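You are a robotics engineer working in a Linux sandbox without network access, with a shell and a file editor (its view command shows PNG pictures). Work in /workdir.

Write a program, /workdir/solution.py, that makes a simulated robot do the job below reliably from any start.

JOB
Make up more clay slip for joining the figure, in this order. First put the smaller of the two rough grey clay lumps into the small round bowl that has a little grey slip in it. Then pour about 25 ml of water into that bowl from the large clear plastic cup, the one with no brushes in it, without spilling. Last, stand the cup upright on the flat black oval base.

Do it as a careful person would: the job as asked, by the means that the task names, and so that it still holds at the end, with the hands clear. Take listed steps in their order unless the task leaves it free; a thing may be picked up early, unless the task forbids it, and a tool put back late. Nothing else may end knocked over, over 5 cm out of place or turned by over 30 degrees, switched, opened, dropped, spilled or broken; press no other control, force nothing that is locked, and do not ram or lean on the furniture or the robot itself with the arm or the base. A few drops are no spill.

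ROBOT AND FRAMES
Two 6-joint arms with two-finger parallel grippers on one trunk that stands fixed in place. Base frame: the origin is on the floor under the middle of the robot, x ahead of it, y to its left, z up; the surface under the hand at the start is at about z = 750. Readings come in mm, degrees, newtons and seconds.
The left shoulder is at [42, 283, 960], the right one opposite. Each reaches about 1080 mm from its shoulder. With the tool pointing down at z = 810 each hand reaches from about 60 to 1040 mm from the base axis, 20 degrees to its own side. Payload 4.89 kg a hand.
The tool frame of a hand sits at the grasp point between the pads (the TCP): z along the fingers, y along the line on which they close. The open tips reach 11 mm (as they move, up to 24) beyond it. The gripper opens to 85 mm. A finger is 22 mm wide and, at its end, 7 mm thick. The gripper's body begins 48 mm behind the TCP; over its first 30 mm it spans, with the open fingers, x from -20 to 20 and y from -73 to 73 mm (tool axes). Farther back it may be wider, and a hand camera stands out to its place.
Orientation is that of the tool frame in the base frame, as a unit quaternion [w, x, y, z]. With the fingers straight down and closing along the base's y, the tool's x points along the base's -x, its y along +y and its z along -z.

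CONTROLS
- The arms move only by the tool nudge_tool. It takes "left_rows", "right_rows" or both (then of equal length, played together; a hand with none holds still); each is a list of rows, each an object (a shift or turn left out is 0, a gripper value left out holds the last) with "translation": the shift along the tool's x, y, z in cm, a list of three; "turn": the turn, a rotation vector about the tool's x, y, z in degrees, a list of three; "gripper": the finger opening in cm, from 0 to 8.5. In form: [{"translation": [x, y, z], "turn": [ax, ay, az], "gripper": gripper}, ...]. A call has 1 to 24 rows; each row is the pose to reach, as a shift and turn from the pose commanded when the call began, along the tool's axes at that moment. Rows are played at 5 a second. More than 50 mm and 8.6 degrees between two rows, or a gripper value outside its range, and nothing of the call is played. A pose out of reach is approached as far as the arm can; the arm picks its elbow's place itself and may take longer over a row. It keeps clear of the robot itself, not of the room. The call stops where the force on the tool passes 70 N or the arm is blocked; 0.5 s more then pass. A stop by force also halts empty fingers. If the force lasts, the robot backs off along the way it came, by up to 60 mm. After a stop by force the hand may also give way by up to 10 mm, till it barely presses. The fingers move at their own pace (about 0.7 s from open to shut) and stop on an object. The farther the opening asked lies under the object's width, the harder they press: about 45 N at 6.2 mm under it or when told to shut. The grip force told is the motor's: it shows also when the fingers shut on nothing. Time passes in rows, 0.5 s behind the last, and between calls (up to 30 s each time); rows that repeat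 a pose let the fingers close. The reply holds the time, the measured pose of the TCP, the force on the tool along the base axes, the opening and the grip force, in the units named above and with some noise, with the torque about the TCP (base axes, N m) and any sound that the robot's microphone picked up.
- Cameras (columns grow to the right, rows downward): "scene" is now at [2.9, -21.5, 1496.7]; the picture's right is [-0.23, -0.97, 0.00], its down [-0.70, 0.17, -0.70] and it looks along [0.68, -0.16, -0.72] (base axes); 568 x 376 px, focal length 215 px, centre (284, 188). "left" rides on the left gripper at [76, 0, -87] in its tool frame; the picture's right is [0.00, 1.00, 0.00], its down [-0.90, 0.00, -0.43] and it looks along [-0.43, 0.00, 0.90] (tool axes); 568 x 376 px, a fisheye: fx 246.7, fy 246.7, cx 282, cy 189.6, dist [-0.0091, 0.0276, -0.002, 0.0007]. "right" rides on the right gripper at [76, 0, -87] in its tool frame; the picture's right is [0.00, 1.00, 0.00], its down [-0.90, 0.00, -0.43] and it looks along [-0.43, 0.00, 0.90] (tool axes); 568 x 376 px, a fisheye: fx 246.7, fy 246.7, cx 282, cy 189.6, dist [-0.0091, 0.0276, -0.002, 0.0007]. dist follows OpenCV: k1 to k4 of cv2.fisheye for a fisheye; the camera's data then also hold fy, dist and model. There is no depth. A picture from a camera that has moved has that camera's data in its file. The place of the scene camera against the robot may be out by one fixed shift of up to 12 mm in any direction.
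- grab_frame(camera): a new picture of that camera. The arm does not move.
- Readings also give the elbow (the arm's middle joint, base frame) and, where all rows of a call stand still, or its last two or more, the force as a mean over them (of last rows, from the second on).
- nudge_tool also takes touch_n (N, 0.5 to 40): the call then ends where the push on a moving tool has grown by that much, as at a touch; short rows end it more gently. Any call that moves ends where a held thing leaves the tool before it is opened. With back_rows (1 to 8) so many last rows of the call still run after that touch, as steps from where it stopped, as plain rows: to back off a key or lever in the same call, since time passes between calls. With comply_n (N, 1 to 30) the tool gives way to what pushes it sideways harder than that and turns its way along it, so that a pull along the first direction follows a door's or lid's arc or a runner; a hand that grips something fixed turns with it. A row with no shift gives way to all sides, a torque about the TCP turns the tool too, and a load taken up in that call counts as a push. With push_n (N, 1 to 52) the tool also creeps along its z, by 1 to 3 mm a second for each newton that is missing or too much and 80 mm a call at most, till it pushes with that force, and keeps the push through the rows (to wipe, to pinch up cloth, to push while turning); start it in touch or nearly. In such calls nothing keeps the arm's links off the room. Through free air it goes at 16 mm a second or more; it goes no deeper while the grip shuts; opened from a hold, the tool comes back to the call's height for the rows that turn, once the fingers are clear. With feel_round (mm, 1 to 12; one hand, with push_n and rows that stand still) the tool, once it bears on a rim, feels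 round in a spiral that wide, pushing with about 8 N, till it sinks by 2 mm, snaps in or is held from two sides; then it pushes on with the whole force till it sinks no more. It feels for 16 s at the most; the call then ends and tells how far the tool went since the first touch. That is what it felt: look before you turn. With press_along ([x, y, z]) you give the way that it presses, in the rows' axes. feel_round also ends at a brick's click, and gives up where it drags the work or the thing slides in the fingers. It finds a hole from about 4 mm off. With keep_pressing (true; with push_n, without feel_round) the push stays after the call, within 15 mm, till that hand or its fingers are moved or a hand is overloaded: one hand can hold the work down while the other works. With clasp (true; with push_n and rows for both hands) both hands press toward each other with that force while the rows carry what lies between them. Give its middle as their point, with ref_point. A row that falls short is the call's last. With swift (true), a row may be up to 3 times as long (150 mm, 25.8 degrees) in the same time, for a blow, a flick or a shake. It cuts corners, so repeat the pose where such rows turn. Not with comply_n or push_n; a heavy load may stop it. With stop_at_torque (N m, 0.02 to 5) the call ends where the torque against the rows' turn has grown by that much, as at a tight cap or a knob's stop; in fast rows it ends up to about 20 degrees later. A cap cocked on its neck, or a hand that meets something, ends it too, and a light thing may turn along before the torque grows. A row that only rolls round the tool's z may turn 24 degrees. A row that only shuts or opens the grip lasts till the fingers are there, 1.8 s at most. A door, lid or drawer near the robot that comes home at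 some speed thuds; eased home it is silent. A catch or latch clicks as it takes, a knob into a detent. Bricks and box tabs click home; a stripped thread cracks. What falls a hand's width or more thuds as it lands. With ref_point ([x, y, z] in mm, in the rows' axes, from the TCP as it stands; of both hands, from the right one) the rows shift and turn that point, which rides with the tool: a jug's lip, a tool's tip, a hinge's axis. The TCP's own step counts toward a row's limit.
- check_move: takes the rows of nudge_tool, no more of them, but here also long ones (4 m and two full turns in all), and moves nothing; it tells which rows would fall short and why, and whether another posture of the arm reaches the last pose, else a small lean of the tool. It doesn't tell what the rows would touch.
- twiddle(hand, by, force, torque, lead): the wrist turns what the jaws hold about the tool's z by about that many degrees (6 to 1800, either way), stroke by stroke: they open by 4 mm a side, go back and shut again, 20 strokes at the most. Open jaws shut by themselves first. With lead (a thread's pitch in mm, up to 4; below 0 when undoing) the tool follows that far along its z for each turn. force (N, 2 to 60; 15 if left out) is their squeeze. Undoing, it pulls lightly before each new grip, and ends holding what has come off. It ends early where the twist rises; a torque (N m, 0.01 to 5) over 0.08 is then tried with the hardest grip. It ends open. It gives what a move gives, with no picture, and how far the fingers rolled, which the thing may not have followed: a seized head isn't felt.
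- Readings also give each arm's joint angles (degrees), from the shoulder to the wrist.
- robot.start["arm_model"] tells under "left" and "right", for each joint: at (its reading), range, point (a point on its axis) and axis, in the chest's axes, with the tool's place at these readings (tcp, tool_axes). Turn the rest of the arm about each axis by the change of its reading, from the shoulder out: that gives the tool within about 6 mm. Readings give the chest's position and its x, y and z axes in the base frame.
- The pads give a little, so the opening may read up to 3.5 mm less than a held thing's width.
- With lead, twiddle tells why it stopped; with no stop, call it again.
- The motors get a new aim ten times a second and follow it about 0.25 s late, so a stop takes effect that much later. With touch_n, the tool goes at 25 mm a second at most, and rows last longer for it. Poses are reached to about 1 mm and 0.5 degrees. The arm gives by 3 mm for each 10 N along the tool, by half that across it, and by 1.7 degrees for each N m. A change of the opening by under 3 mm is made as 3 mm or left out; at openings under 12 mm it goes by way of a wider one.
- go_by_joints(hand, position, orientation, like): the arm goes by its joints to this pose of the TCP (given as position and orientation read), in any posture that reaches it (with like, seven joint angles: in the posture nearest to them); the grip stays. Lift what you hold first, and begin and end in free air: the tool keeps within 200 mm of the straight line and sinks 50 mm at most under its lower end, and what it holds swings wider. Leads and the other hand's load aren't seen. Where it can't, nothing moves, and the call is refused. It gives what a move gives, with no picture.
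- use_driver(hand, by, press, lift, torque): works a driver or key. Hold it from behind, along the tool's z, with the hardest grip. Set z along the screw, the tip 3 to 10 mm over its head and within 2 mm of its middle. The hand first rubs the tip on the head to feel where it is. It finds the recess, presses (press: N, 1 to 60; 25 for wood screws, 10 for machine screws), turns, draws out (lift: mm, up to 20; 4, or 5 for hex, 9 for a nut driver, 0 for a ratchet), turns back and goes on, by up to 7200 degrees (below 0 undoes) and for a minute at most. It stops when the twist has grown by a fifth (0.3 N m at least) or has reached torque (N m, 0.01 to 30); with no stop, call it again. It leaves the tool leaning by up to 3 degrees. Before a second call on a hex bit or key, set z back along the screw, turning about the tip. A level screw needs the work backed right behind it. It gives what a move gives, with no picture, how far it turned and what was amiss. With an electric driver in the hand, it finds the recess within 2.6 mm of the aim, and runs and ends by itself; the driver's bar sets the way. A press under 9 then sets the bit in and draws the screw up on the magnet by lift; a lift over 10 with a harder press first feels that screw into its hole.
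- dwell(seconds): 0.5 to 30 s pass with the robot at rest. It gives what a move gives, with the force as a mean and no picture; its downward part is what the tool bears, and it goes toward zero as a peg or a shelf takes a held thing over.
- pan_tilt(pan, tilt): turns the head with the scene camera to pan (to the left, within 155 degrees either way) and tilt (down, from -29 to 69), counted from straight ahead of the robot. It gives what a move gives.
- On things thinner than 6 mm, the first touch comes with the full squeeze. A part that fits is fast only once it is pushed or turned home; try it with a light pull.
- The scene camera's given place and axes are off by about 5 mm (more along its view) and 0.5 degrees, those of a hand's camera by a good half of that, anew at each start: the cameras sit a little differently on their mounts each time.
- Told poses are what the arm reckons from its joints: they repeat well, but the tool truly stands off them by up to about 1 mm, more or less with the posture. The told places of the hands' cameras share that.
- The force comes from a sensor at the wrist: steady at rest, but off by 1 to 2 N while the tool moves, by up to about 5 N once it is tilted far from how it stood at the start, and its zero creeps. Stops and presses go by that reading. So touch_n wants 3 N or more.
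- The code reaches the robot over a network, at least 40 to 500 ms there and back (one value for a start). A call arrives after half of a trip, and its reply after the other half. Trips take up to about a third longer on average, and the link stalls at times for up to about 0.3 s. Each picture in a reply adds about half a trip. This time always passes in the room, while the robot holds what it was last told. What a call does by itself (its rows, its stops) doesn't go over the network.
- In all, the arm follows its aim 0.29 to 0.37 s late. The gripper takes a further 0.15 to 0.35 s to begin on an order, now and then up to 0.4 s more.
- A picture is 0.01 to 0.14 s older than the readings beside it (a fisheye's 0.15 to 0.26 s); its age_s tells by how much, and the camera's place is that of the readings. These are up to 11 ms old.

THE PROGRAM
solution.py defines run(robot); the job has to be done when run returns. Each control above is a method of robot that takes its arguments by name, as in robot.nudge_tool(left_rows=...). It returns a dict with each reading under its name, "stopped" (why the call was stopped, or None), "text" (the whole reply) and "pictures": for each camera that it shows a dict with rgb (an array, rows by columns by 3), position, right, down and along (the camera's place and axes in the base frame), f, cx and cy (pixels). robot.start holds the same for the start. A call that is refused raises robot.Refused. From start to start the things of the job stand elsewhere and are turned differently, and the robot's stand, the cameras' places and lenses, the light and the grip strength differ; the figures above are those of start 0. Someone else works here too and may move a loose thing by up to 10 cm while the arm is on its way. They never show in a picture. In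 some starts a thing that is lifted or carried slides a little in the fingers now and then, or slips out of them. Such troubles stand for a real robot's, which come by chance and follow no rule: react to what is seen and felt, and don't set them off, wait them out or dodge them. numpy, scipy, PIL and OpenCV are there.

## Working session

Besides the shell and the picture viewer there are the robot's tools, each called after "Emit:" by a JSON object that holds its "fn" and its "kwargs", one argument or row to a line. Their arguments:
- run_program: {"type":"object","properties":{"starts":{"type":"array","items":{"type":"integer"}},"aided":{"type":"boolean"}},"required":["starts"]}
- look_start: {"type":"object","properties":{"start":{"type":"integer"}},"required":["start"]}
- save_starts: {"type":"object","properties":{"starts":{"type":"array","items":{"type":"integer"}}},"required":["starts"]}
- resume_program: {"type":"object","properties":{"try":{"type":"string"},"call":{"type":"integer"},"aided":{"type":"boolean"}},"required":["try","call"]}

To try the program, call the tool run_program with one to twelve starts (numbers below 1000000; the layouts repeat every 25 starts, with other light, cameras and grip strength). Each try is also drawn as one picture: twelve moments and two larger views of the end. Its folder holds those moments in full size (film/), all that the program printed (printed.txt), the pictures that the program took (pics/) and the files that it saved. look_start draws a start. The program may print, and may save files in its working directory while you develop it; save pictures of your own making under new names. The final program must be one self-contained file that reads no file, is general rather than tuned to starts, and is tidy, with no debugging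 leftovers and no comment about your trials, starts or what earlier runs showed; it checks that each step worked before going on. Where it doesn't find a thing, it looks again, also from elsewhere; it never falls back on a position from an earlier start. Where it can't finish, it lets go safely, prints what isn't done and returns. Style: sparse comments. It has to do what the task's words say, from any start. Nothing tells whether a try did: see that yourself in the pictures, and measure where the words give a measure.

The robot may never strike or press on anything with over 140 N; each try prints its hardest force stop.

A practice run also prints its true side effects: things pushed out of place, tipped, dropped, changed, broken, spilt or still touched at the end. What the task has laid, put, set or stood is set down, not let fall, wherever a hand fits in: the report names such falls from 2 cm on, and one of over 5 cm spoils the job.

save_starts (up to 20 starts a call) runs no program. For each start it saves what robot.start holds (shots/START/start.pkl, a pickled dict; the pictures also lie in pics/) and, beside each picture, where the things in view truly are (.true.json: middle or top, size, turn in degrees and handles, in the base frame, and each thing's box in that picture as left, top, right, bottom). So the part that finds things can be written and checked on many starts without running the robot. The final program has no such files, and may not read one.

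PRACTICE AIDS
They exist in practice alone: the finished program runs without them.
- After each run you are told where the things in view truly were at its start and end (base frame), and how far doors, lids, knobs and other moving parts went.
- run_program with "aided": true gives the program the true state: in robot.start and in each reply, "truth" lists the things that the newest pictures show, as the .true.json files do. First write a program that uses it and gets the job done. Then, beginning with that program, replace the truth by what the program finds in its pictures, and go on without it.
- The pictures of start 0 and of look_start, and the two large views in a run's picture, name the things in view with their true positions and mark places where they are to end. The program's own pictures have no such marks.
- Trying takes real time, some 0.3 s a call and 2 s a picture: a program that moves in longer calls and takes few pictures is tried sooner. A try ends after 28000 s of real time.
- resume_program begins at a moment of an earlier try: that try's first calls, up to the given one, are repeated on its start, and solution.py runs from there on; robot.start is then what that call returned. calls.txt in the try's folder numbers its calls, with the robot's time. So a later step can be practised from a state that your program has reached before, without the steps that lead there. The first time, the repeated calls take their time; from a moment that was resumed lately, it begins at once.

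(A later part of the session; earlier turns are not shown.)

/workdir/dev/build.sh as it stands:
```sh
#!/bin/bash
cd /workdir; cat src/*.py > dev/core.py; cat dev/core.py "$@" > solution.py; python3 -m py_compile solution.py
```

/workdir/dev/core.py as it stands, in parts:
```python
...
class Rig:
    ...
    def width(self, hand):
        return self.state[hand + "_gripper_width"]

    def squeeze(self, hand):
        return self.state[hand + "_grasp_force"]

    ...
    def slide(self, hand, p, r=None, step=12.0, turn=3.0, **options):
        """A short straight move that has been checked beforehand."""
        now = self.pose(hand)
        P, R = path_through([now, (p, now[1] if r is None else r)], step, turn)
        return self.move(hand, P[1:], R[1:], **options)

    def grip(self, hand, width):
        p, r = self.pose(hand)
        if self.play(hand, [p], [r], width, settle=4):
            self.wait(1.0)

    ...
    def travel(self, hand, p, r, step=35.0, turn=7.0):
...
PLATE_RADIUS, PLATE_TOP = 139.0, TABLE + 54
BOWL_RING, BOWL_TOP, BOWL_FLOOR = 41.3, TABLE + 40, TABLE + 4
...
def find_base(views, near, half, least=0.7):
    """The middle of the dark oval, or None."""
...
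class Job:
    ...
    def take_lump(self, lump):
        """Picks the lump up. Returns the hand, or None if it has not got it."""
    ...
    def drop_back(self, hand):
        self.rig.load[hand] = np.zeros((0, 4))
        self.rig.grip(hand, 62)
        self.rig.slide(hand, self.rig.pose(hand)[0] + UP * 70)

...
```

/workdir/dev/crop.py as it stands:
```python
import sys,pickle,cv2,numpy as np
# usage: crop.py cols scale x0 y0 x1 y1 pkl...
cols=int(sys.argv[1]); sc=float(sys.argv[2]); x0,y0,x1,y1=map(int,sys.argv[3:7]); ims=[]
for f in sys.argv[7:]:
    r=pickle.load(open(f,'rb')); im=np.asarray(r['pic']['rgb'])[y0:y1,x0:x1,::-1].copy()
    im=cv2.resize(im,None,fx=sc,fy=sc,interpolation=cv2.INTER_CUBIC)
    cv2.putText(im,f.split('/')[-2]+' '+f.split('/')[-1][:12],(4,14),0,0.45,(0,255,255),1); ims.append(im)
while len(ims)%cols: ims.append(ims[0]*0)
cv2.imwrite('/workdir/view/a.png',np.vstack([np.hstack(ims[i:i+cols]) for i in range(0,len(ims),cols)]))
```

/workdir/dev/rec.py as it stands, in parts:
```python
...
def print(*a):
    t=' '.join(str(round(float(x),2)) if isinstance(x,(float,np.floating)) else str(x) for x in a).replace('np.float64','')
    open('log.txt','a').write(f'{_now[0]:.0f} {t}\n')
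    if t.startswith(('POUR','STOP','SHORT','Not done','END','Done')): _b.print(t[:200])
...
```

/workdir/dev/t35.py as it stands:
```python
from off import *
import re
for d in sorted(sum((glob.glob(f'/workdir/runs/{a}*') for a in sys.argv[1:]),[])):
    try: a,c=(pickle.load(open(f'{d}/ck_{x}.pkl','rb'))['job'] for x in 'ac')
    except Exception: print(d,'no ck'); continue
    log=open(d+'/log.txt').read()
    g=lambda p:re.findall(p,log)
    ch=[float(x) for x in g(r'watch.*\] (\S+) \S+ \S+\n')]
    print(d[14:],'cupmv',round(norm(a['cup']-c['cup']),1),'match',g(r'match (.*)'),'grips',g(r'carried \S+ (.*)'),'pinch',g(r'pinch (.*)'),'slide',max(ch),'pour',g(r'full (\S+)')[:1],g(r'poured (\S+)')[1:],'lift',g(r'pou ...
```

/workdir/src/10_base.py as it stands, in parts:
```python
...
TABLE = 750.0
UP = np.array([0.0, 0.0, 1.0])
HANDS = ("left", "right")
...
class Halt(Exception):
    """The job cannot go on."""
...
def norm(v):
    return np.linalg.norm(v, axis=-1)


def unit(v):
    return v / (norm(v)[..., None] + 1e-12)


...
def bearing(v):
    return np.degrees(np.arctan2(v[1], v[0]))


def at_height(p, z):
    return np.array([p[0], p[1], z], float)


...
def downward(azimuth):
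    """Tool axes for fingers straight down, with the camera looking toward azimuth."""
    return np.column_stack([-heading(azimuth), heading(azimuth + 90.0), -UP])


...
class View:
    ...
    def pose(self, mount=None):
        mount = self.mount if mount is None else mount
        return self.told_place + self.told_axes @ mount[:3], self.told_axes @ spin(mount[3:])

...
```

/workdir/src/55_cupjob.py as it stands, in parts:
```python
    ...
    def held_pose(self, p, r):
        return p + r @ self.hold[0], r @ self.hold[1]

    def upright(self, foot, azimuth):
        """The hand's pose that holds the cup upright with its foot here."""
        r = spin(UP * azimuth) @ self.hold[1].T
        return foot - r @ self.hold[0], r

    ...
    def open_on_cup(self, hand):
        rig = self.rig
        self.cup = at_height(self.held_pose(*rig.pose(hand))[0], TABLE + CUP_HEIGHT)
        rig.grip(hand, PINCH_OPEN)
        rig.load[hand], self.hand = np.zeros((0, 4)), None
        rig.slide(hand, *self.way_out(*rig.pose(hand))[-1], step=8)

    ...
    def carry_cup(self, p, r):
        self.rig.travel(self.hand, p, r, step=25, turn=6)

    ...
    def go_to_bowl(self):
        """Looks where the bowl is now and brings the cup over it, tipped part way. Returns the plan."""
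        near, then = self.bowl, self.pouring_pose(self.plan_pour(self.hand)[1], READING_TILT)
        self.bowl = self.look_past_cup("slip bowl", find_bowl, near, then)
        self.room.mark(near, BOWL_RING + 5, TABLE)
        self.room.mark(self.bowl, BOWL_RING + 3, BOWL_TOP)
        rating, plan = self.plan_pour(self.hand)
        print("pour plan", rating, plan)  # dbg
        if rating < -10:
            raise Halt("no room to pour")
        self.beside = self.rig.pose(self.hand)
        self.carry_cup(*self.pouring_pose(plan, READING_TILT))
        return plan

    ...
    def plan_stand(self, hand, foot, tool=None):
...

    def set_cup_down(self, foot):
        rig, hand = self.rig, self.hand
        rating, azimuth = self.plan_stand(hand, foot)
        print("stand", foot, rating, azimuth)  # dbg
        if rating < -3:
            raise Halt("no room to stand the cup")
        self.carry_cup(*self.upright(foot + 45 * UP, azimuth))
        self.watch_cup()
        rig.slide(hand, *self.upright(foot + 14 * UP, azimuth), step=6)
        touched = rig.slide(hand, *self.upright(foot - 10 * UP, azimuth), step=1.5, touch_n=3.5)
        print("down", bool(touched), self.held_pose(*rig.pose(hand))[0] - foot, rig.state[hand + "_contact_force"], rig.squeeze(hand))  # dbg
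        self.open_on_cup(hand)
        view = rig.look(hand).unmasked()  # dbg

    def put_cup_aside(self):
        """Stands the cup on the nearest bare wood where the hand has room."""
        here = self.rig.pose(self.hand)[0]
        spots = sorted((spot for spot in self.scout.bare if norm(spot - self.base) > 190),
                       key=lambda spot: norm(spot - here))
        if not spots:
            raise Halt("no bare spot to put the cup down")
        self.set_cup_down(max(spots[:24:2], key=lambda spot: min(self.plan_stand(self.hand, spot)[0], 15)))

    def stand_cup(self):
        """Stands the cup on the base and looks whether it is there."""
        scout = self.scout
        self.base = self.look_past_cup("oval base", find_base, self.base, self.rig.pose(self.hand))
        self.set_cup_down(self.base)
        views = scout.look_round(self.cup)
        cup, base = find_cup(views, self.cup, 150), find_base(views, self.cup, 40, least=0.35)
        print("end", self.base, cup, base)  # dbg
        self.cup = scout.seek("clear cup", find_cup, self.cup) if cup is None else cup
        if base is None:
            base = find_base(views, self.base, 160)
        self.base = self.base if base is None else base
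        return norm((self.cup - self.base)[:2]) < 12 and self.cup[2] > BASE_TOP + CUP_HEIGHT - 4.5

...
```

View /workdir/view/a.png

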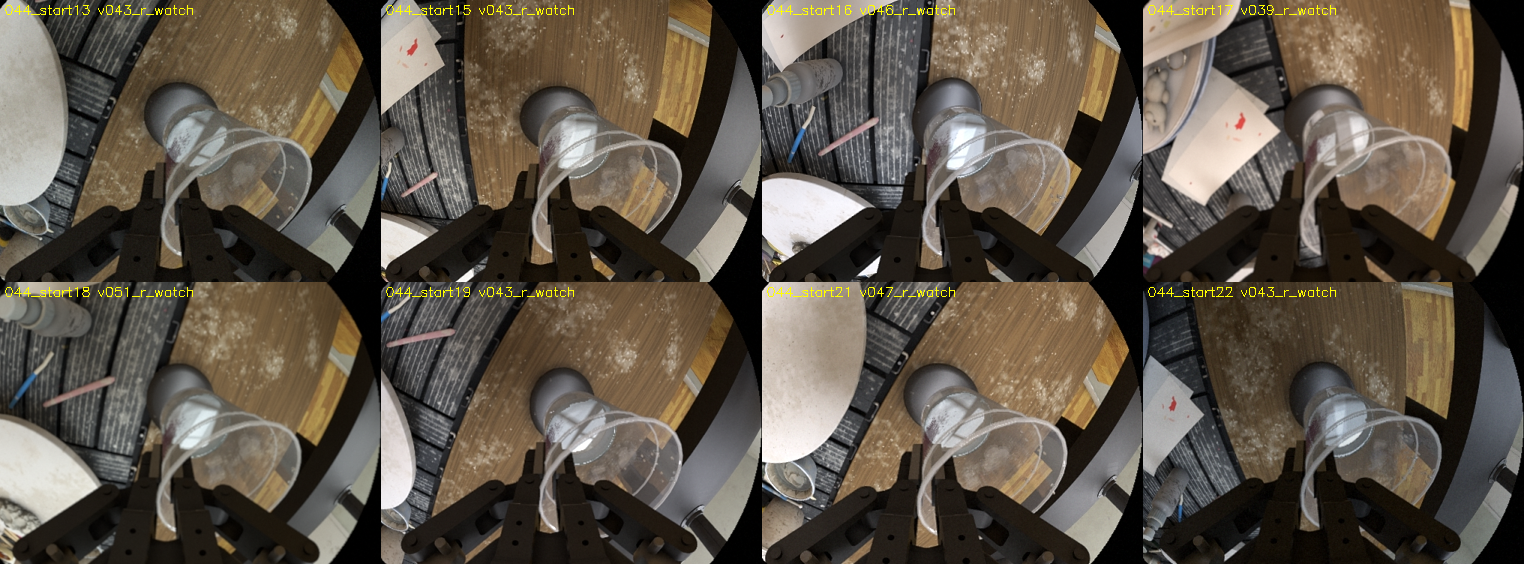

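```bash
cd /workdir && cat > dev/sub.py <<'EOF'
def sub(p,*pairs):
    p='/workdir/'+p; s=open(p).read()
    for a,b in pairs:
        assert s.count(a)==1,(p,a,s.count(a)); s=s.replace(a,b)
    open(p,'w').write(s)
def between(p,a,b,new):
    p='/workdir/'+p; s=open(p).read(); i=s.index(a); k=s.index(b,i); open(p,'w').write(s[:i]+new+s[k:])
EOF
cd dev && python3 - <<'EOF'
from sub import *
between('src/55_cupjob.py','    def set_cup_down','    def put_cup_aside','''    def hold_over(self, foot):
        """Brings the cup upright over this spot. Returns the azimuth and a picture."""
        rating, azimuth = self.plan_stand(self.hand, foot)
        print("stand", foot, rating, azimuth)  # dbg
        if rating < -3:
            raise Halt("no room to stand the cup")
        self.carry_cup(*self.upright(foot + 45 * UP, azimuth))
        return azimuth, self.watch_cup()

    def set_cup_down(self, foot, azimuth):
        rig, hand = self.rig, self.hand
        rig.slide(hand, *self.upright(foot + 14 * UP, azimuth), step=6)
        rig.slide(hand, *self.upright(foot - 10 * UP, azimuth), step=1.5, touch_n=3.5)
        print("down", bool(rig.state["stopped"]), self.held_pose(*rig.pose(hand))[0] - foot, rig.state[hand + "_contact_force"], rig.squeeze(hand))  # dbg
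        self.open_on_cup(hand)

''')
sub('src/55_cupjob.py',
('''        self.set_cup_down(max(spots[:24:2], key=lambda spot: min(self.plan_stand(self.hand, spot)[0], 15)))
''','''        spot = max(spots[:24:2], key=lambda spot: min(self.plan_stand(self.hand, spot)[0], 15))
        self.set_cup_down(spot, self.hold_over(spot)[0])
'''),
('''        self.base = self.look_past_cup("oval base", find_base, self.base, self.rig.pose(self.hand))
        self.set_cup_down(self.base)
''','''        for again in range(4):
            near, self.base = self.base, self.look_past_cup("oval base", find_base, self.base, self.rig.pose(self.hand))
            azimuth, view = self.hold_over(self.base)
            seen = find_base([view], self.base, 40)
            if seen is not None and norm(seen - self.base) < 6 or again and norm(near - self.base) < 5:
                break
        self.set_cup_down(self.base, azimuth)
'''))
EOF
cat > e12.py <<'EOF'
import os as _os
_Job=Job
class Job(_Job):
    def __init__(s,robot):
        super().__init__(robot)
        for i,m in enumerate(open('/workdir/dev/modes.txt').read().split()):
            try: _os.mkdir(f'/workdir/dev/lock/{i}'); s.modes=set(m.split('+')); break
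            except FileExistsError: pass
        print('END MODE',s.modes)
    def once(s,m):
        if m in s.modes: s.modes.discard(m); print('INJECT',m); return True
    def drag(s,start,shift,z):
        rig=s.rig; hand=min(HANDS,key=lambda h:norm(rig.arms[h].base-start)); r=downward(bearing(shift)+180 if shift[0]<0 else bearing(shift))
        p=at_height(start,z+24.5); rig.travel(hand,p+UP*120,r); rig.grip(hand,0); rig.slide(hand,p,step=6); rig.slide(hand,p+shift,step=4)
        rig.slide(hand,p+shift*0.95); rig.slide(hand,p+shift*0.95+UP*150); rig.grip(hand,85); rig.travel(hand,at_height(p+[-100,0,0],TABLE+330),r)
    def shove_bowl(s):
        d=unit(np.array([-1,0.25,0])); s.drag(s.bowl+26*d,d*85,BOWL_TOP-8)
    def get_bearings(s):
        super().get_bearings(); rig=s.rig
        for m,off,drop in (('lumpA',[10,-45,0],0),('lumpB',[-100,-30,0],54),('lumpC',[60,-75,0],0)):
            if s.once(m):
                hand=s.take_lump(s.lump); p,r=rig.pose(hand); rig.slide(hand,p+off,downward(bearing(-r[:,0])+25)); rig.slide(hand,p+off-UP*(34+drop),step=4,touch_n=3); s.drop_back(hand)
                rig.travel(hand,at_height(p+[-100,100,0],TABLE+330),r)
        if s.once('bowlA'): s.shove_bowl()
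        if s.once('baseA'): s.drag(s.base-[0,70,0],np.array([0.01,100,0]),TABLE+3)
    def put_lump_in_bowl(s):
        super().put_lump_in_bowl()
        if s.once('bowlB'): s.shove_bowl()
    def carry_lump(s,hand):
        rig=s.rig
        for m,share in (('slipA',0.0),('slipB',0.3),('slipC',0.62)):
            if s.once(m):
                p,r=rig.pose(hand); w=rig.width(hand); rig.slide(hand,at_height(p+share*(s.bowl-p),PLATE_TOP+60)); rig.grip(hand,62); rig.grip(hand,w)
        return super().carry_lump(hand)
    def look_past_cup(s,name,*a):
        f=super().look_past_cup(name,*a)
        if name=='slip bowl' and s.once('bowlC'): f=f+[-45,-20,0]
        if name=='oval base' and s.once('baseC'): f=f+[-20,55,0]
        return f
    def reach_cup(s,hand,foot,azimuth):
        if s.once('cupC'): foot=foot+[-20,-45,0]
        return super().reach_cup(hand,foot,azimuth)
    def watch_cup(s):
        if s.once('cupslip'): s.rig.grip(s.hand,16); s.rig.grip(s.hand,0)
        return super().watch_cup()
    def has_slid(s):
        if s.poured>5 and s.once('slid'): s.fake=True
        return getattr(s,'fake',False) or super().has_slid()
    def put_cup_aside(s):
        s.fake=False; super().put_cup_aside()
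EOF
cd ..; echo "lumpA+bowlB+baseC lumpB+cupC+bowlC bowlA+cupslip+baseA slipB+slid slipC+cupC lumpC+slipA" > dev/modes.txt; rm -rf dev/lock; mkdir dev/lock; bash dev/build.sh dev/rec.py dev/e12.py
```

```text
(no output)
```

Emit:
{"fn": "run_program", "kwargs": {
  "starts": [0,1,3,4,20,23]
}}

```text
start 0: the program ran to its end; ended at 164 s after 85 calls; force stops 0; side effects: none; picture: runs/045_start0/film.png
truly, at the start (base frame, mm): small clay lump middle [732.0, 72.0, 820.0]; slip bowl middle [693.0, 276.0, 770.0], turned -90.0 degrees; clear water cup middle [880.0, -148.0, 804.0], turned -142.0 degrees; black oval base middle [499.0, -181.0, 754.0], turned -27.0 degrees; spray button middle [735.0, -141.0, 876.0], slid to -0.0 (shut 0.0, open 6.0); cream plastic smoother middle [672.0, 340.0, 751.0], turned -6.0 degrees; clay-crusted tub middle [700.0, 426.0, 812.0], turned -50.0 degrees; small spray bottle middle [735.0, -141.0, 807.0], turned -90.0 degrees; small split ring middle [713.0, -358.0, 799.0], turned -90.0 degrees; big clay lump middle [802.0, 157.0, 821.0]; clay rabbit charm middle [749.0, -328.0, 809.0], turned -118.0 degrees; turntable plate middle [786.0, 115.0, 804.0], turned to -0.0 degrees (shut 0.0, open 360.0); blue paint tube middle [748.0, 322.0, 761.0], turned -36.0 degrees; grey wooden stick middle [775.0, 272.0, 754.0], turned -26.0 degrees; paint-stained tissue middle [738.0, -228.0, 751.0], its own corners [[638.0, -237.0, 750.0], [673.0, -305.0, 751.0], [838.0, -220.0, 751.0], [804.0, -152.0, 751.0]], 100% lying open; grey tissue middle [752.0, -243.0, 750.0], its own corners [[643.0, -273.0, 750.0], [697.0, -342.0, 750.0], [861.0, -213.0, 750.0], [806.0, -144.0, 750.0]], 100% lying open
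truly, at the end (base frame, mm): small clay lump middle [708.0, 198.0, 820.0]; slip bowl middle [693.0, 276.0, 770.0], turned -90.0 degrees; clear water cup middle [880.0, -148.0, 804.0], turned -142.0 degrees; black oval base middle [499.0, -181.0, 754.0], turned -27.0 degrees; spray button middle [735.0, -141.0, 876.0], slid to -0.0 (shut 0.0, open 6.0); big clay lump middle [802.0, 157.0, 821.0]; turntable plate middle [786.0, 115.0, 804.0], turned to 0.3 degrees (shut 0.0, open 360.0); clay rabbit charm middle [749.0, -328.0, 809.0], turned -118.0 degrees; small spray bottle middle [735.0, -141.0, 807.0], turned -90.0 degrees; small split ring middle [713.0, -358.0, 799.0], turned -90.0 degrees; clay cat charm middle [790.0, -354.0, 809.0], turned -85.0 degrees; dark green stick middle [910.0, 245.0, 753.0], turned -87.0 degrees; thin navy brush middle [1040.0, 240.0, 813.0], turned -73.0 degrees; round yellow sponge middle [961.0, 252.0, 761.0]; paint-stained tissue middle [738.0, -228.0, 751.0], its own corners [[638.0, -237.0, 750.0], [673.0, -305.0, 751.0], [838.0, -220.0, 751.0], [804.0, -152.0, 751.0]], 100% lying open; key ring middle [984.0, 192.0, 751.0], turned -90.0 degrees
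truly, parts that move: spray button slides from 0 (shut) to 6 (open) mm: -0 at the start, -0 to -0 on the way, -0 at the end; turntable plate turns from 0 (shut) to 360 (open) degrees: -0 at the start, -0 to 0.4 on the way, 0.3 at the end
END MODE {'slipC', 'cupC'}
Not done: the small lump into the bowl; 25 ml of water into the bowl; the cup onto the base (the small lump was not found again).

start 1: the program ran to its end; ended at 419 s after 222 calls; force stops 0; side effects: none; picture: runs/045_start1/film.png
truly, at the start (base frame, mm): small clay lump middle [632.0, -28.0, 820.0]; slip bowl middle [593.0, 176.0, 770.0], turned -90.0 degrees; clear water cup middle [780.0, -248.0, 804.0], turned -142.0 degrees; black oval base middle [419.0, -311.0, 754.0], turned 68.0 degrees; spray button middle [635.0, -241.0, 876.0], slid to -0.0 (shut 0.0, open 6.0); clay rabbit charm middle [649.0, -428.0, 809.0], turned -118.0 degrees; small spray bottle middle [635.0, -241.0, 807.0], turned -90.0 degrees; clay cat charm middle [690.0, -454.0, 809.0], turned -85.0 degrees; small split ring middle [613.0, -458.0, 799.0], turned -90.0 degrees; clay bear charm middle [742.0, -455.0, 808.0], turned -77.0 degrees; paint-stained tissue middle [638.0, -328.0, 751.0], its own corners [[538.0, -337.0, 750.0], [573.0, -405.0, 751.0], [738.0, -320.0, 751.0], [704.0, -252.0, 751.0]], 100% lying open; grey tissue middle [652.0, -343.0, 750.0], its own corners [[543.0, -373.0, 750.0], [597.0, -442.0, 750.0], [761.0, -313.0, 750.0], [706.0, -244.0, 750.0]], 100% lying open; white drying plate middle [694.0, -507.0, 802.0], turned -90.0 degrees; big clay lump middle [702.0, 57.0, 821.0]; paint-stained foam tray middle [672.0, -562.0, 821.0], turned -94.0 degrees; clay-crusted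 tub middle [600.0, 326.0, 812.0], turned -50.0 degrees
truly, at the end (base frame, mm): small clay lump middle [591.0, 180.0, 767.0]; slip bowl middle [593.0, 177.0, 770.0], turned -90.0 degrees; clear water cup middle [419.0, -312.0, 813.0], turned -78.0 degrees; black oval base middle [419.0, -311.0, 754.0], turned 68.0 degrees; spray button middle [635.0, -241.0, 876.0], slid to -0.0 (shut 0.0, open 6.0); small spray bottle middle [635.0, -241.0, 807.0], turned -90.0 degrees; clay rabbit charm middle [649.0, -428.0, 809.0], turned -118.0 degrees; small split ring middle [613.0, -458.0, 799.0], turned -90.0 degrees; paint-stained tissue middle [638.0, -328.0, 751.0], its own corners [[538.0, -337.0, 750.0], [573.0, -405.0, 751.0], [738.0, -320.0, 751.0], [704.0, -252.0, 751.0]], 100% lying open; grey tissue middle [652.0, -343.0, 750.0], its own corners [[543.0, -373.0, 750.0], [597.0, -442.0, 750.0], [761.0, -313.0, 750.0], [706.0, -244.0, 750.0]], 100% lying open; clay cat charm middle [690.0, -454.0, 809.0], turned -85.0 degrees; pink smoothing stick middle [619.0, -155.0, 752.0], turned -149.0 degrees; white drying plate middle [694.0, -507.0, 802.0], turned -90.0 degrees; clay bear charm middle [742.0, -455.0, 808.0], turned -77.0 degrees; paint-stained foam tray middle [672.0, -562.0, 821.0], turned -94.0 degrees; grey plastic dish middle [694.0, -507.0, 780.0], turned -90.0 degrees
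truly, parts that move: spray button slides from 0 (shut) to 6 (open) mm: -0 at the start, -0 to -0 on the way, -0 at the end; turntable plate turns from 0 (shut) to 360 (open) degrees: -0 at the start, -0.2 to 3.4 on the way, 3.4 at the end
END MODE {'slipA', 'lumpC'}
Done: the lump and 24 ml of water are in the bowl, the cup is on the base.

start 3: the program ran to its end; ended at 147 s after 74 calls; force stops 0; side effects: none; picture: runs/045_start3/film.png
truly, at the start (base frame, mm): small clay lump middle [682.0, 22.0, 820.0]; slip bowl middle [643.0, 226.0, 770.0], turned -90.0 degrees; clear water cup middle [830.0, -198.0, 804.0], turned -142.0 degrees; black oval base middle [422.0, -158.0, 754.0], turned -69.0 degrees; spray button middle [685.0, -191.0, 876.0], slid to -0.0 (shut 0.0, open 6.0); clay-crusted tub middle [650.0, 376.0, 812.0], turned -50.0 degrees; small spray bottle middle [685.0, -191.0, 807.0], turned -90.0 degrees; clay rabbit charm middle [699.0, -378.0, 809.0], turned -118.0 degrees; cream plastic smoother middle [622.0, 290.0, 751.0], turned -6.0 degrees; small split ring middle [663.0, -408.0, 799.0], turned -90.0 degrees; clay cat charm middle [740.0, -404.0, 809.0], turned -85.0 degrees; paint-stained tissue middle [688.0, -278.0, 751.0], its own corners [[588.0, -287.0, 750.0], [623.0, -355.0, 751.0], [788.0, -270.0, 751.0], [754.0, -202.0, 751.0]], 100% lying open; grey tissue middle [702.0, -293.0, 750.0], its own corners [[593.0, -323.0, 750.0], [647.0, -392.0, 750.0], [811.0, -263.0, 750.0], [756.0, -194.0, 750.0]], 100% lying open; lid middle [708.0, 364.0, 764.0], turned -16.0 degrees; blue paint tube middle [698.0, 272.0, 761.0], turned -36.0 degrees; blue ball tool middle [696.0, 329.0, 756.0], turned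 176.0 degrees
truly, at the end (base frame, mm): small clay lump middle [583.0, -9.0, 760.0]; slip bowl middle [643.0, 226.0, 770.0], turned -90.0 degrees; clear water cup middle [830.0, -198.0, 804.0], turned -142.0 degrees; black oval base middle [422.0, -158.0, 754.0], turned -69.0 degrees; spray button middle [685.0, -191.0, 876.0], slid to -0.0 (shut 0.0, open 6.0); small spray bottle middle [685.0, -191.0, 807.0], turned -90.0 degrees; turntable plate middle [736.0, 65.0, 804.0], turned to -0.8 degrees (shut 0.0, open 360.0); clay rabbit charm middle [699.0, -378.0, 809.0], turned -118.0 degrees; pink smoothing stick middle [669.0, -105.0, 752.0], turned -149.0 degrees; big clay lump middle [753.0, 107.0, 821.0]; small split ring middle [663.0, -408.0, 799.0], turned -90.0 degrees; blue hook tool middle [741.0, -106.0, 754.0], turned -127.0 degrees; clay cat charm middle [740.0, -404.0, 809.0], turned -85.0 degrees; paint-stained tissue middle [688.0, -278.0, 751.0], its own corners [[588.0, -287.0, 750.0], [623.0, -355.0, 751.0], [788.0, -270.0, 751.0], [754.0, -202.0, 751.0]], 100% lying open; grey tissue middle [702.0, -293.0, 750.0], its own corners [[593.0, -323.0, 750.0], [647.0, -392.0, 750.0], [811.0, -263.0, 750.0], [756.0, -194.0, 750.0]], 100% lying open; clay bear charm middle [792.0, -405.0, 808.0], turned -77.0 degrees
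truly, parts that move: spray button slides from 0 (shut) to 6 (open) mm: -0 at the start, -0 to -0 on the way, -0 at the end; turntable plate turns from 0 (shut) to 360 (open) degrees: -0 at the start, -0.8 to 0.1 on the way, -0.8 at the end
END MODE {'bowlC', 'lumpB', 'cupC'}
Not done: the small lump into the bowl; 25 ml of water into the bowl; the cup onto the base (no room to take the lump and put it into the bowl).

start 4: the program ran to its end; ended at 458 s after 222 calls; force stops 0; side effects: none; picture: runs/045_start4/film.png
truly, at the start (base frame, mm): small clay lump middle [732.0, 22.0, 820.0]; slip bowl middle [693.0, 226.0, 770.0], turned -90.0 degrees; clear water cup middle [880.0, -198.0, 804.0], turned -142.0 degrees; black oval base middle [398.0, -224.0, 754.0], turned -113.0 degrees; spray button middle [735.0, -191.0, 876.0], slid to -0.0 (shut 0.0, open 6.0); small spray bottle middle [735.0, -191.0, 807.0], turned -90.0 degrees; small split ring middle [713.0, -408.0, 799.0], turned -90.0 degrees; clay rabbit charm middle [749.0, -378.0, 809.0], turned -118.0 degrees; big clay lump middle [802.0, 107.0, 821.0]; clay-crusted tub middle [700.0, 376.0, 812.0], turned -50.0 degrees; cream plastic smoother middle [672.0, 290.0, 751.0], turned -6.0 degrees; turntable plate middle [786.0, 65.0, 804.0], turned to -0.0 degrees (shut 0.0, open 360.0); paint-stained tissue middle [738.0, -278.0, 751.0], its own corners [[638.0, -287.0, 750.0], [673.0, -355.0, 751.0], [838.0, -270.0, 751.0], [804.0, -202.0, 751.0]], 100% lying open; blue paint tube middle [748.0, 272.0, 761.0], turned -36.0 degrees; grey tissue middle [752.0, -293.0, 750.0], its own corners [[643.0, -323.0, 750.0], [697.0, -392.0, 750.0], [861.0, -263.0, 750.0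], [806.0, -194.0, 750.0]], 100% lying open; clay cat charm middle [790.0, -404.0, 809.0], turned -85.0 degrees
truly, at the end (base frame, mm): slip bowl middle [693.0, 226.0, 770.0], turned -90.0 degrees; clear water cup middle [399.0, -224.0, 813.0], turned 169.0 degrees; black oval base middle [398.0, -224.0, 754.0], turned -113.0 degrees; small spray bottle middle [735.0, -191.0, 807.0], turned -90.0 degrees; small split ring middle [713.0, -408.0, 799.0], turned -90.0 degrees; pink smoothing stick middle [719.0, -105.0, 752.0], turned -149.0 degrees; paint-stained tissue middle [738.0, -278.0, 751.0], its own corners [[638.0, -287.0, 750.0], [673.0, -355.0, 751.0], [838.0, -270.0, 751.0], [804.0, -202.0, 751.0]], 100% lying open; clay rabbit charm middle [749.0, -378.0, 809.0], turned -118.0 degrees; grey tissue middle [752.0, -293.0, 750.0], its own corners [[643.0, -323.0, 750.0], [697.0, -392.0, 750.0], [861.0, -263.0, 750.0], [806.0, -194.0, 750.0]], 100% lying open; clay cat charm middle [790.0, -404.0, 809.0], turned -85.0 degrees; blue hook tool middle [791.0, -106.0, 754.0], turned -127.0 degrees
truly, parts that move: spray button slides from 0 (shut) to 6 (open) mm: -0 at the start, -0 to -0 on the way, -0 at the end; turntable plate turns from 0 (shut) to 360 (open) degrees: -0 at the start, -2.2 to -0 on the way, -2.2 at the end
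END MODE {'slipB', 'slid'}
Done: the lump and 23 ml of water are in the bowl, the cup is on the base.

start 20: the program ran to its end; ended at 108 s after 58 calls; force stops 0; side effects: none; picture: runs/045_start20/film.png
truly, at the start (base frame, mm): small clay lump middle [682.0, 22.0, 820.0]; slip bowl middle [643.0, 226.0, 770.0], turned -90.0 degrees; clear water cup middle [830.0, -198.0, 804.0], turned -142.0 degrees; black oval base middle [353.0, -256.0, 754.0], turned 91.0 degrees; spray button middle [685.0, -191.0, 876.0], slid to -0.0 (shut 0.0, open 6.0); clay-crusted tub middle [650.0, 376.0, 812.0], turned -50.0 degrees; cream plastic smoother middle [622.0, 290.0, 751.0], turned -6.0 degrees; blue paint tube middle [698.0, 272.0, 761.0], turned -36.0 degrees; lid middle [708.0, 364.0, 764.0], turned -16.0 degrees; small spray bottle middle [685.0, -191.0, 807.0], turned -90.0 degrees; blue ball tool middle [696.0, 329.0, 756.0], turned 176.0 degrees; clay rabbit charm middle [699.0, -378.0, 809.0], turned -118.0 degrees; yellow paint pot middle [712.0, 386.0, 764.0], turned -16.0 degrees; small split ring middle [663.0, -408.0, 799.0], turned -90.0 degrees; lid middle [826.0, 427.0, 835.0], turned -50.0 degrees; pink-tipped stick middle [716.0, 213.0, 754.0], turned -31.0 degrees
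truly, at the end (base frame, mm): small clay lump middle [694.0, -23.0, 820.0]; slip bowl middle [643.0, 226.0, 770.0], turned -90.0 degrees; clear water cup middle [830.0, -198.0, 804.0], turned -142.0 degrees; black oval base middle [353.0, -256.0, 754.0], turned 91.0 degrees; spray button middle [685.0, -191.0, 876.0], slid to -0.0 (shut 0.0, open 6.0); turntable plate middle [736.0, 65.0, 804.0], turned to 0.2 degrees (shut 0.0, open 360.0); big clay lump middle [752.0, 107.0, 821.0]; clay rabbit charm middle [699.0, -378.0, 809.0], turned -118.0 degrees; small spray bottle middle [685.0, -191.0, 807.0], turned -90.0 degrees; blue hook tool middle [741.0, -106.0, 754.0], turned -127.0 degrees; pink smoothing stick middle [669.0, -105.0, 752.0], turned -149.0 degrees; small split ring middle [663.0, -408.0, 799.0], turned -90.0 degrees; clay cat charm middle [740.0, -404.0, 809.0], turned -85.0 degrees; lid middle [905.0, -172.0, 822.0], turned -162.0 degrees; paint-stained tissue middle [688.0, -278.0, 751.0], its own corners [[588.0, -287.0, 750.0], [623.0, -355.0, 751.0], [788.0, -270.0, 751.0], [754.0, -202.0, 751.0]], 100% lying open; grey tissue middle [702.0, -293.0, 750.0], its own corners [[593.0, -323.0, 750.0], [647.0, -392.0, 750.0], [811.0, -263.0, 750.0], [756.0, -194.0, 750.0]], 100% lying open
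truly, parts that move: spray button slides from 0 (shut) to 6 (open) mm: -0 at the start, -0 to -0 on the way, -0 at the end; turntable plate turns from 0 (shut) to 360 (open) degrees: -0 at the start, -0 to 0.2 on the way, 0.2 at the end
END MODE {'baseC', 'lumpA', 'bowlB'}
Not done: the small lump into the bowl; 25 ml of water into the bowl; the cup onto the base (no room to take the lump and put it into the bowl).

start 23: the program ran to its end; ended at 431 s after 190 calls; force stops 0; side effects: black disc was pushed out of place; slip bowl was pushed out of place; picture: runs/045_start23/film.png
truly, at the start (base frame, mm): small clay lump middle [732.0, 22.0, 820.0]; slip bowl middle [693.0, 226.0, 770.0], turned -90.0 degrees; clear water cup middle [880.0, -198.0, 804.0], turned -142.0 degrees; black oval base middle [460.0, 13.0, 754.0], turned 61.0 degrees; spray button middle [735.0, -191.0, 876.0], slid to -0.0 (shut 0.0, open 6.0); small spray bottle middle [735.0, -191.0, 807.0], turned -90.0 degrees; clay-crusted tub middle [700.0, 376.0, 812.0], turned -50.0 degrees; pink smoothing stick middle [719.0, -105.0, 752.0], turned -149.0 degrees; clay rabbit charm middle [749.0, -378.0, 809.0], turned -118.0 degrees; cream plastic smoother middle [672.0, 290.0, 751.0], turned -6.0 degrees; paint-stained tissue middle [738.0, -278.0, 751.0], its own corners [[638.0, -287.0, 750.0], [673.0, -355.0, 751.0], [838.0, -270.0, 751.0], [804.0, -202.0, 751.0]], 100% lying open; grey tissue middle [752.0, -293.0, 750.0], its own corners [[643.0, -323.0, 750.0], [697.0, -392.0, 750.0], [861.0, -263.0, 750.0], [806.0, -194.0, 750.0]], 100% lying open; lid middle [758.0, 364.0, 764.0], turned -16.0 degrees; small split ring middle [713.0, -408.0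, 799.0], turned -90.0 degrees; yellow paint pot middle [762.0, 386.0, 764.0], turned -16.0 degrees; blue hook tool middle [791.0, -106.0, 754.0], turned -127.0 degrees
truly, at the end (base frame, mm): slip bowl middle [610.0, 246.0, 770.0], turned -92.0 degrees; clear water cup middle [459.0, 98.0, 813.0], turned -41.0 degrees; black oval base middle [459.0, 99.0, 754.0], turned 67.0 degrees; spray button middle [735.0, -191.0, 876.0], slid to -0.0 (shut 0.0, open 6.0); turntable plate middle [786.0, 65.0, 804.0], turned to -0.1 degrees (shut 0.0, open 360.0); big clay lump middle [802.0, 107.0, 821.0]; pink smoothing stick middle [719.0, -105.0, 752.0], turned -149.0 degrees; small spray bottle middle [735.0, -191.0, 807.0], turned -90.0 degrees; cream plastic smoother middle [672.0, 290.0, 751.0], turned -6.0 degrees; pink-tipped stick middle [766.0, 213.0, 754.0], turned -31.0 degrees; blue hook tool middle [791.0, -106.0, 754.0], turned -127.0 degrees; grey wooden stick middle [775.0, 222.0, 754.0], turned -26.0 degrees; blue paint tube middle [748.0, 272.0, 761.0], turned -36.0 degrees
truly, parts that move: spray button slides from 0 (shut) to 6 (open) mm: -0 at the start, -0 to -0 on the way, -0 at the end; turntable plate turns from 0 (shut) to 360 (open) degrees: -0 at the start, -0.2 to 0.1 on the way, -0.1 at the end
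END MODE {'bowlA', 'baseA', 'cupslip'}
SHORT right [-0.79 -1.41 -8.13]  3.9, 14.6]
right_wrist_torque: [-0.51, 0.08, 0.03]
right_gripper_width: 4.8
right_grasp_force: 32.0
right_joint angles: [48.9, 57.7, 0.0, 43.7, 93.8, 96.4, -125.2]
rig
Done: the lump and 26 ml of water are in the bowl, the cup is on the base.
```

```bash
cd /workdir; for s in 0 3 20 4 23; do echo "== $s"; grep -vE "watch|water|tilt|grip |File|\^|~|reach|checkpoint|^ |Traceback|^$" runs/045_start$s/log.txt | cut -c1-260; done
```

```text
== 0
0 END MODE {'slipC', 'cupC'}
55 lump Lump(area=2387.5, middle=array([734.11,  73.25,   0.  ]), top=(832.6393127441406), narrow=(-154.72070111140698)) [((2.0), 'left', (-64.72070111140698)), ((-67.9), 'right', (115.27929888859302))]
73 match 0.76 2 -1
89 INJECT slipC
100 carried None 38.3 0.1
112 in bowl [693.03 276.62 790.  ] 0.01
<run_path>.Halt: the small lump was not found again
== 3
0 END MODE {'bowlC', 'lumpB', 'cupC'}
57 INJECT lumpB
57 lump Lump(area=2368.75, middle=array([684.18,  22.89,   0.  ]), top=(832.5173645019531), narrow=(-146.99234487565207)) [((2.7), 'left', (-56.99234487565207)), ((1.3), 'right', (123.00765512434793))]
75 match 0.75 2 -1
104 lump Lump(area=2368.75, middle=array([684.18,  22.89,   0.  ]), top=(832.5173645019531), narrow=(-146.99234487565207)) [((2.7), 'left', (-56.99234487565207)), ((1.3), 'right', (123.00765512434793))]
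109 match 0.45 10 -10
146 lump Lump(area=1325.0, middle=array([643.08, 196.14,   0.  ]), top=(791.5433532714844), narrow=(-90.64477398937626)) [((-14.3), 'left', (-0.6447739893762616)), ((-15.1), 'right', (-0.6447739893762616))]
<run_path>.Halt: no room to take the lump and put it into the bowl
== 20
0 END MODE {'baseC', 'lumpA', 'bowlB'}
50 INJECT lumpA
50 lump Lump(area=2212.5, middle=array([682.91,  22.53,   0.  ]), top=(832.6702728271484), narrow=(-150.53900620941667)) [((2.4), 'left', (-60.53900620941666)), ((1.1), 'right', (119.46099379058333))]
68 match 0.76 2 -2
94 lump Lump(area=2212.5, middle=array([682.91,  22.53,   0.  ]), top=(832.6702728271484), narrow=(-150.53900620941667)) [((2.4), 'left', (-60.53900620941666)), ((1.1), 'right', (119.46099379058333))]
99 match 0.06 -4 -10
108 lump Lump(area=1406.25, middle=array([639.16, 193.4 ,   0.  ]), top=(797.9661682128906), narrow=(-96.44345888713262)) [((-14.1), 'left', (-31.44345888713262)), ((-15.2), 'right', (-6.44345888713262))]
<run_path>.Halt: no room to take the lump and put it into the bowl
== 4
0 END MODE {'slipB', 'slid'}
57 lump Lump(area=2337.5, middle=array([734.99,  21.8 ,   0.  ]), top=(832.6450744628906), narrow=(-147.0382165153529)) [((2.2), 'left', (-57.0382165153529)), ((-52.3), 'right', (122.96178348464711))]
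74 match 0.74 2 -1
87 stop 87.3 stopped in row 3 (left hand): the held thing left the tool; the commanded pose is now the measured one
91 INJECT slipB
102 carried None 40.7 0.1
115 in bowl [693.73 227.05 790.  ] 0.01
125 lump Lump(area=1437.5, middle=array([720.16,  84.19,   0.  ]), top=(833.993359375), narrow=(-153.3116252993548)) [((1.0), 'left', (-38.3116252993548)), ((-52.4), 'right', (-38.3116252993548))]
133 match 0.95 0 -2
146 stop 145.6 stopped in row 3 (left hand): the held thing left the tool; the commanded pose is now the measured one
154 carried None 38.9 2.5
154 bowl [693.73 227.05 790.  ] [694.05 227.19 790.  ]
158 release [694.5 226.2 797.4] 38.9 2.1 44.4
172 in bowl [694.11 226.87 790.  ] 0.08
183 grasp 12.5 right 15 [-87. -37.]
202 pinch 6.0 42.9
220 past slip bowl [694.11 226.87 790.  ] [692.6  226.78 790.  ]
220 pour plan 6.87 ((120.64392580019569), 90, 12)
242 pour full 98.4 poured 0.0
268 pour full 98.4 poured 19.2
268 INJECT slid
272 stand [572. 188. 750.] 23.98 109.91
280 down True [ 0.62 -0.08 -0.04] [0.7, 0.3, -0.7] 41.9
304 grasp 18.0 left -24 [14. 50.]
325 pinch 5.3 42.4
337 past slip bowl [692.6  226.78 790.  ] [693.69 226.42 790.  ]
337 pour plan 6.89 ((-126.98151828311529), 90, 12)
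350 pour full 98.4 poured 14.7
371 pour full 98.4 poured 18.8
392 pour full 98.4 poured 22.5
412 pour full 98.4 poured 23.0
426 past oval base [ 397.66 -223.38  759.  ] [ 398.87 -224.55  759.  ]
426 stand [ 398.87 -224.55  759.  ] 24.13 -167.27
436 down True [ 0.62 -0.13 -0.16] [0.5, 0.2, 1.5] 41.7
458 end [ 398.87 -224.55  759.  ] [ 398.84 -223.03  867.13] [ 397.82 -223.52  759.  ]
== 23
0 END MODE {'bowlA', 'baseA', 'cupslip'}
59 INJECT bowlA
99 INJECT baseA
129 lump Lump(area=2406.25, middle=array([733.04,  23.29,   0.  ]), top=(832.5322387695312), narrow=(-152.84567489351875)) [((2.2), 'left', (-37.84567489351875)), ((1.1), 'right', (-37.84567489351875))]
135 match 0.85 2 -2
156 carried None 38.4 3.9
156 bowl [692.55 226.74 789.5 ] [610.23 246.26 790.  ]
160 carried None 38.4 4.1
160 bowl [610.23 246.26 790.  ] [609.28 246.73 790.  ]
165 release [609.7 247.7 796.6] 38.4 3.7 46.57
180 in bowl [609.66 246.06 790.  ] 0.08
192 grasp 12.5 right 15 [-87. -37.]
214 pinch 5.6 33.8
216 INJECT cupslip
239 past slip bowl [609.66 246.06 790.  ] [609.4  244.94 790.  ]
239 pour plan 6.89 ((110.42662139196241), 90, 12)
263 pour full 40.0 poured 0.0
308 stand [512. 218. 750.] 24.66 174.68
314 SHORT right [-0.79 -1.41 -8.13]  3.9, 14.6]
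right_wrist_torque: [-0.51, 0.08, 0.03]
right_gripper_width: 4.8
right_grasp_force: 32.0
right_joint angles: [48.9, 57.7, 0.0, 43.7, 93.8, 96.4, -125.2]
right_elbow: [291.0, -144.0, 1186.9]
right joints allow a turn about the tool's z of: [300.0, -50.0]
chest position: [-0.2, 0.2, 960.0]
chest axes: [[1.0, 0.0, 0.0002], [0.0, 1.0, 0.0], [-0.0002, 0.0, 1.0]]
315 down True [ 0.4  -0.   23.15] [-0.5, -0.6, 2.7] 31.9
340 grasp 19.3 left -24 [14. 55.]
362 pinch 6.0 34.0
373 past slip bowl [609.4  244.94 790.  ] [610.05 245.62 789.99]
373 pour plan 6.87 ((-37.6087374294421), 90, 12)
394 pour full 40.0 poured 26.3
402 past oval base [459.78  12.92 759.  ] [458.65  98.83 759.  ]
402 stand [458.65  98.83 759.  ] 24.85 -83.87
412 down True [0.27 0.11 0.21] [-0.1, -0.1, 1.2] 33.7
430 end [458.65  98.83 759.  ] [458.56  98.26 866.87] None
```

```bash
cd /workdir && sed -n '/INJECT cupslip/,/SHORT/p' runs/045_start23/log.txt | cut -c1-130; ls runs/045_start23/*watch* | head -5; python3 dev/crop.py 4 0.8 60 0 568 376 $(ls runs/045_start23/*watch* | head -4)
```

```text
216 INJECT cupslip
221   watch 3 0.57 [ 4.7 43.1  5.9] [-15.5   8.4] 31.0 4.8 32.3
225   watch 3 0.57 [ 5.7 43.9  0.8] [-8.3  8.4] 11.2 4.4 32.1
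225 checkpoint c 96
239   watch 3 0.59 [ 4.7 42.8 -3.1] [0.8 9.1] 16.5 4.4 32.2
239 past slip bowl [609.66 246.06 790.  ] [609.4  244.94 790.  ]
239 pour plan 6.89 ((110.42662139196241), 90, 12)
246   watch 3 0.59 [ 4.8 42.5 -3.1] [-0.3  8.8] 2.0 4.4 32.6
246 water 0 39.2 0.54 [609.65 245.57 789.99] [609.4  244.94 790.  ]
250   watch 3 0.61 [ 5.4 43.5 -2.7] [ 2.3 10. ] 2.0 4.4 32.1
250 water 3 41.4 0.54 [609.59 245.33 789.99] [609.4  244.94 790.  ]
253   watch 3 0.61 [ 4.9 43.3 -2.4] [0. 9.] 1.8 4.4 32.5
253 water 6 33.4 0.2 [609.48 245.49 790.  ] [609.4  244.94 790.  ]
256   watch 3 0.59 [ 5.2 43.3 -2.6] [0.8 9.2] 0.9 4.4 32.0
256 water 4.5 31.9 0.22 [609.48 245.34 789.99] [609.4  244.94 790.  ]
260   watch 3 0.59 [ 4.4 43.7 -1. ] [0.9 8.9] 2.6 4.4 32.4
260 water 1.5 41.2 0.18 [609.49 245.2  789.99] [609.4  244.94 790.  ]
263   watch 3 0.58 [ 5.4 42.2 -3.9] [0.1 9.5] 2.4 4.4 32.7
263 water -2 39.3 0.38 [609.37 245.27 790.  ] [609.4  244.94 790.  ]
263 pour full 40.0 poured 0.0
279 tilt 76.19 76.19 76.13
286   watch 3 0.63 [ 4.7 43.7 -1. ] [0.1 9. ] 2.6 4.4 32.0
286 water 0 10.6 0.05 [609.24 245.77 790.  ] [609.4  244.94 790.  ]
289   watch 3 0.58 [ 4.8 43.5 -1.7] [-0.6  9.1] 2.9 4.4 31.2
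289 water 3 1.3 0.0 [609.58 245.37 790.  ] [609.4  244.94 790.  ]
292   watch 3 0.6 [ 5.3 42.9 -2.7] [0.  9.1] 1.9 4.4 32.0
292 water 6 16.0 0.05 [609.33 245.63 789.99] [609.4  244.94 790.  ]
296   watch 3 0.58 [ 4.9 43.3 -2. ] [-0.3  9.1] 2.4 4.4 31.6
296 water 4.5 10.6 0.0 [609.64 245.43 790.01] [609.4  244.94 790.  ]
299   watch 3 0.62 [ 4.9 43.8 -1.6] [0.  9.1] 2.4 4.4 31.9
299 water 1.5 9.9 0.02 [609.57 245.69 790.  ] [609.4  244.94 790.  ]
303   watch 3 0.58 [ 5.4 42.8 -3.1] [-0.4  9.6] 2.8 4.4 32.2
303 water -2 22.7 0.01 [609.63 245.42 790.01] [609.4  244.94 790.  ]
308 checkpoint d 131
308 stand [512. 218. 750.] 24.66 174.68
310   watch 3 0.6 [ 4.2 43.8 -1.2] [0.8 8.9] 2.4 4.4 31.3
314 SHORT right [-0.79 -1.41 -8.13]  3.9, 14.6]
runs/045_start23/v029_r_watch_cup-watch_cup.pkl
runs/045_start23/v030_r_watch_cup-watch_cup.pkl
runs/045_start23/v031_r_watch_cup-watch_cup.pkl
runs/045_start23/v032_r_watch_cup-watch_cup.pkl
runs/045_start23/v033_r_watch_cup-watch_cup.pkl
```

```bash
cd /workdir && python3 dev/crop.py 4 0.9 60 0 568 376 runs/045_start23/v028* $(ls runs/045_start23/*watch* | head -4) runs/045_start23/*tip*  runs/044_start13/*measure_water.pkl 2>&1 | tail -1; python3 dev/crop.py 4 0.9 60 0 568 376 runs/045_start23/v028* $(ls runs/045_start23/*watch* | head -4) runs/045_start23/*tip* $(ls runs/044_start13/*watch* | sed -n '2p;4p')
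```

```text
(no output)
```

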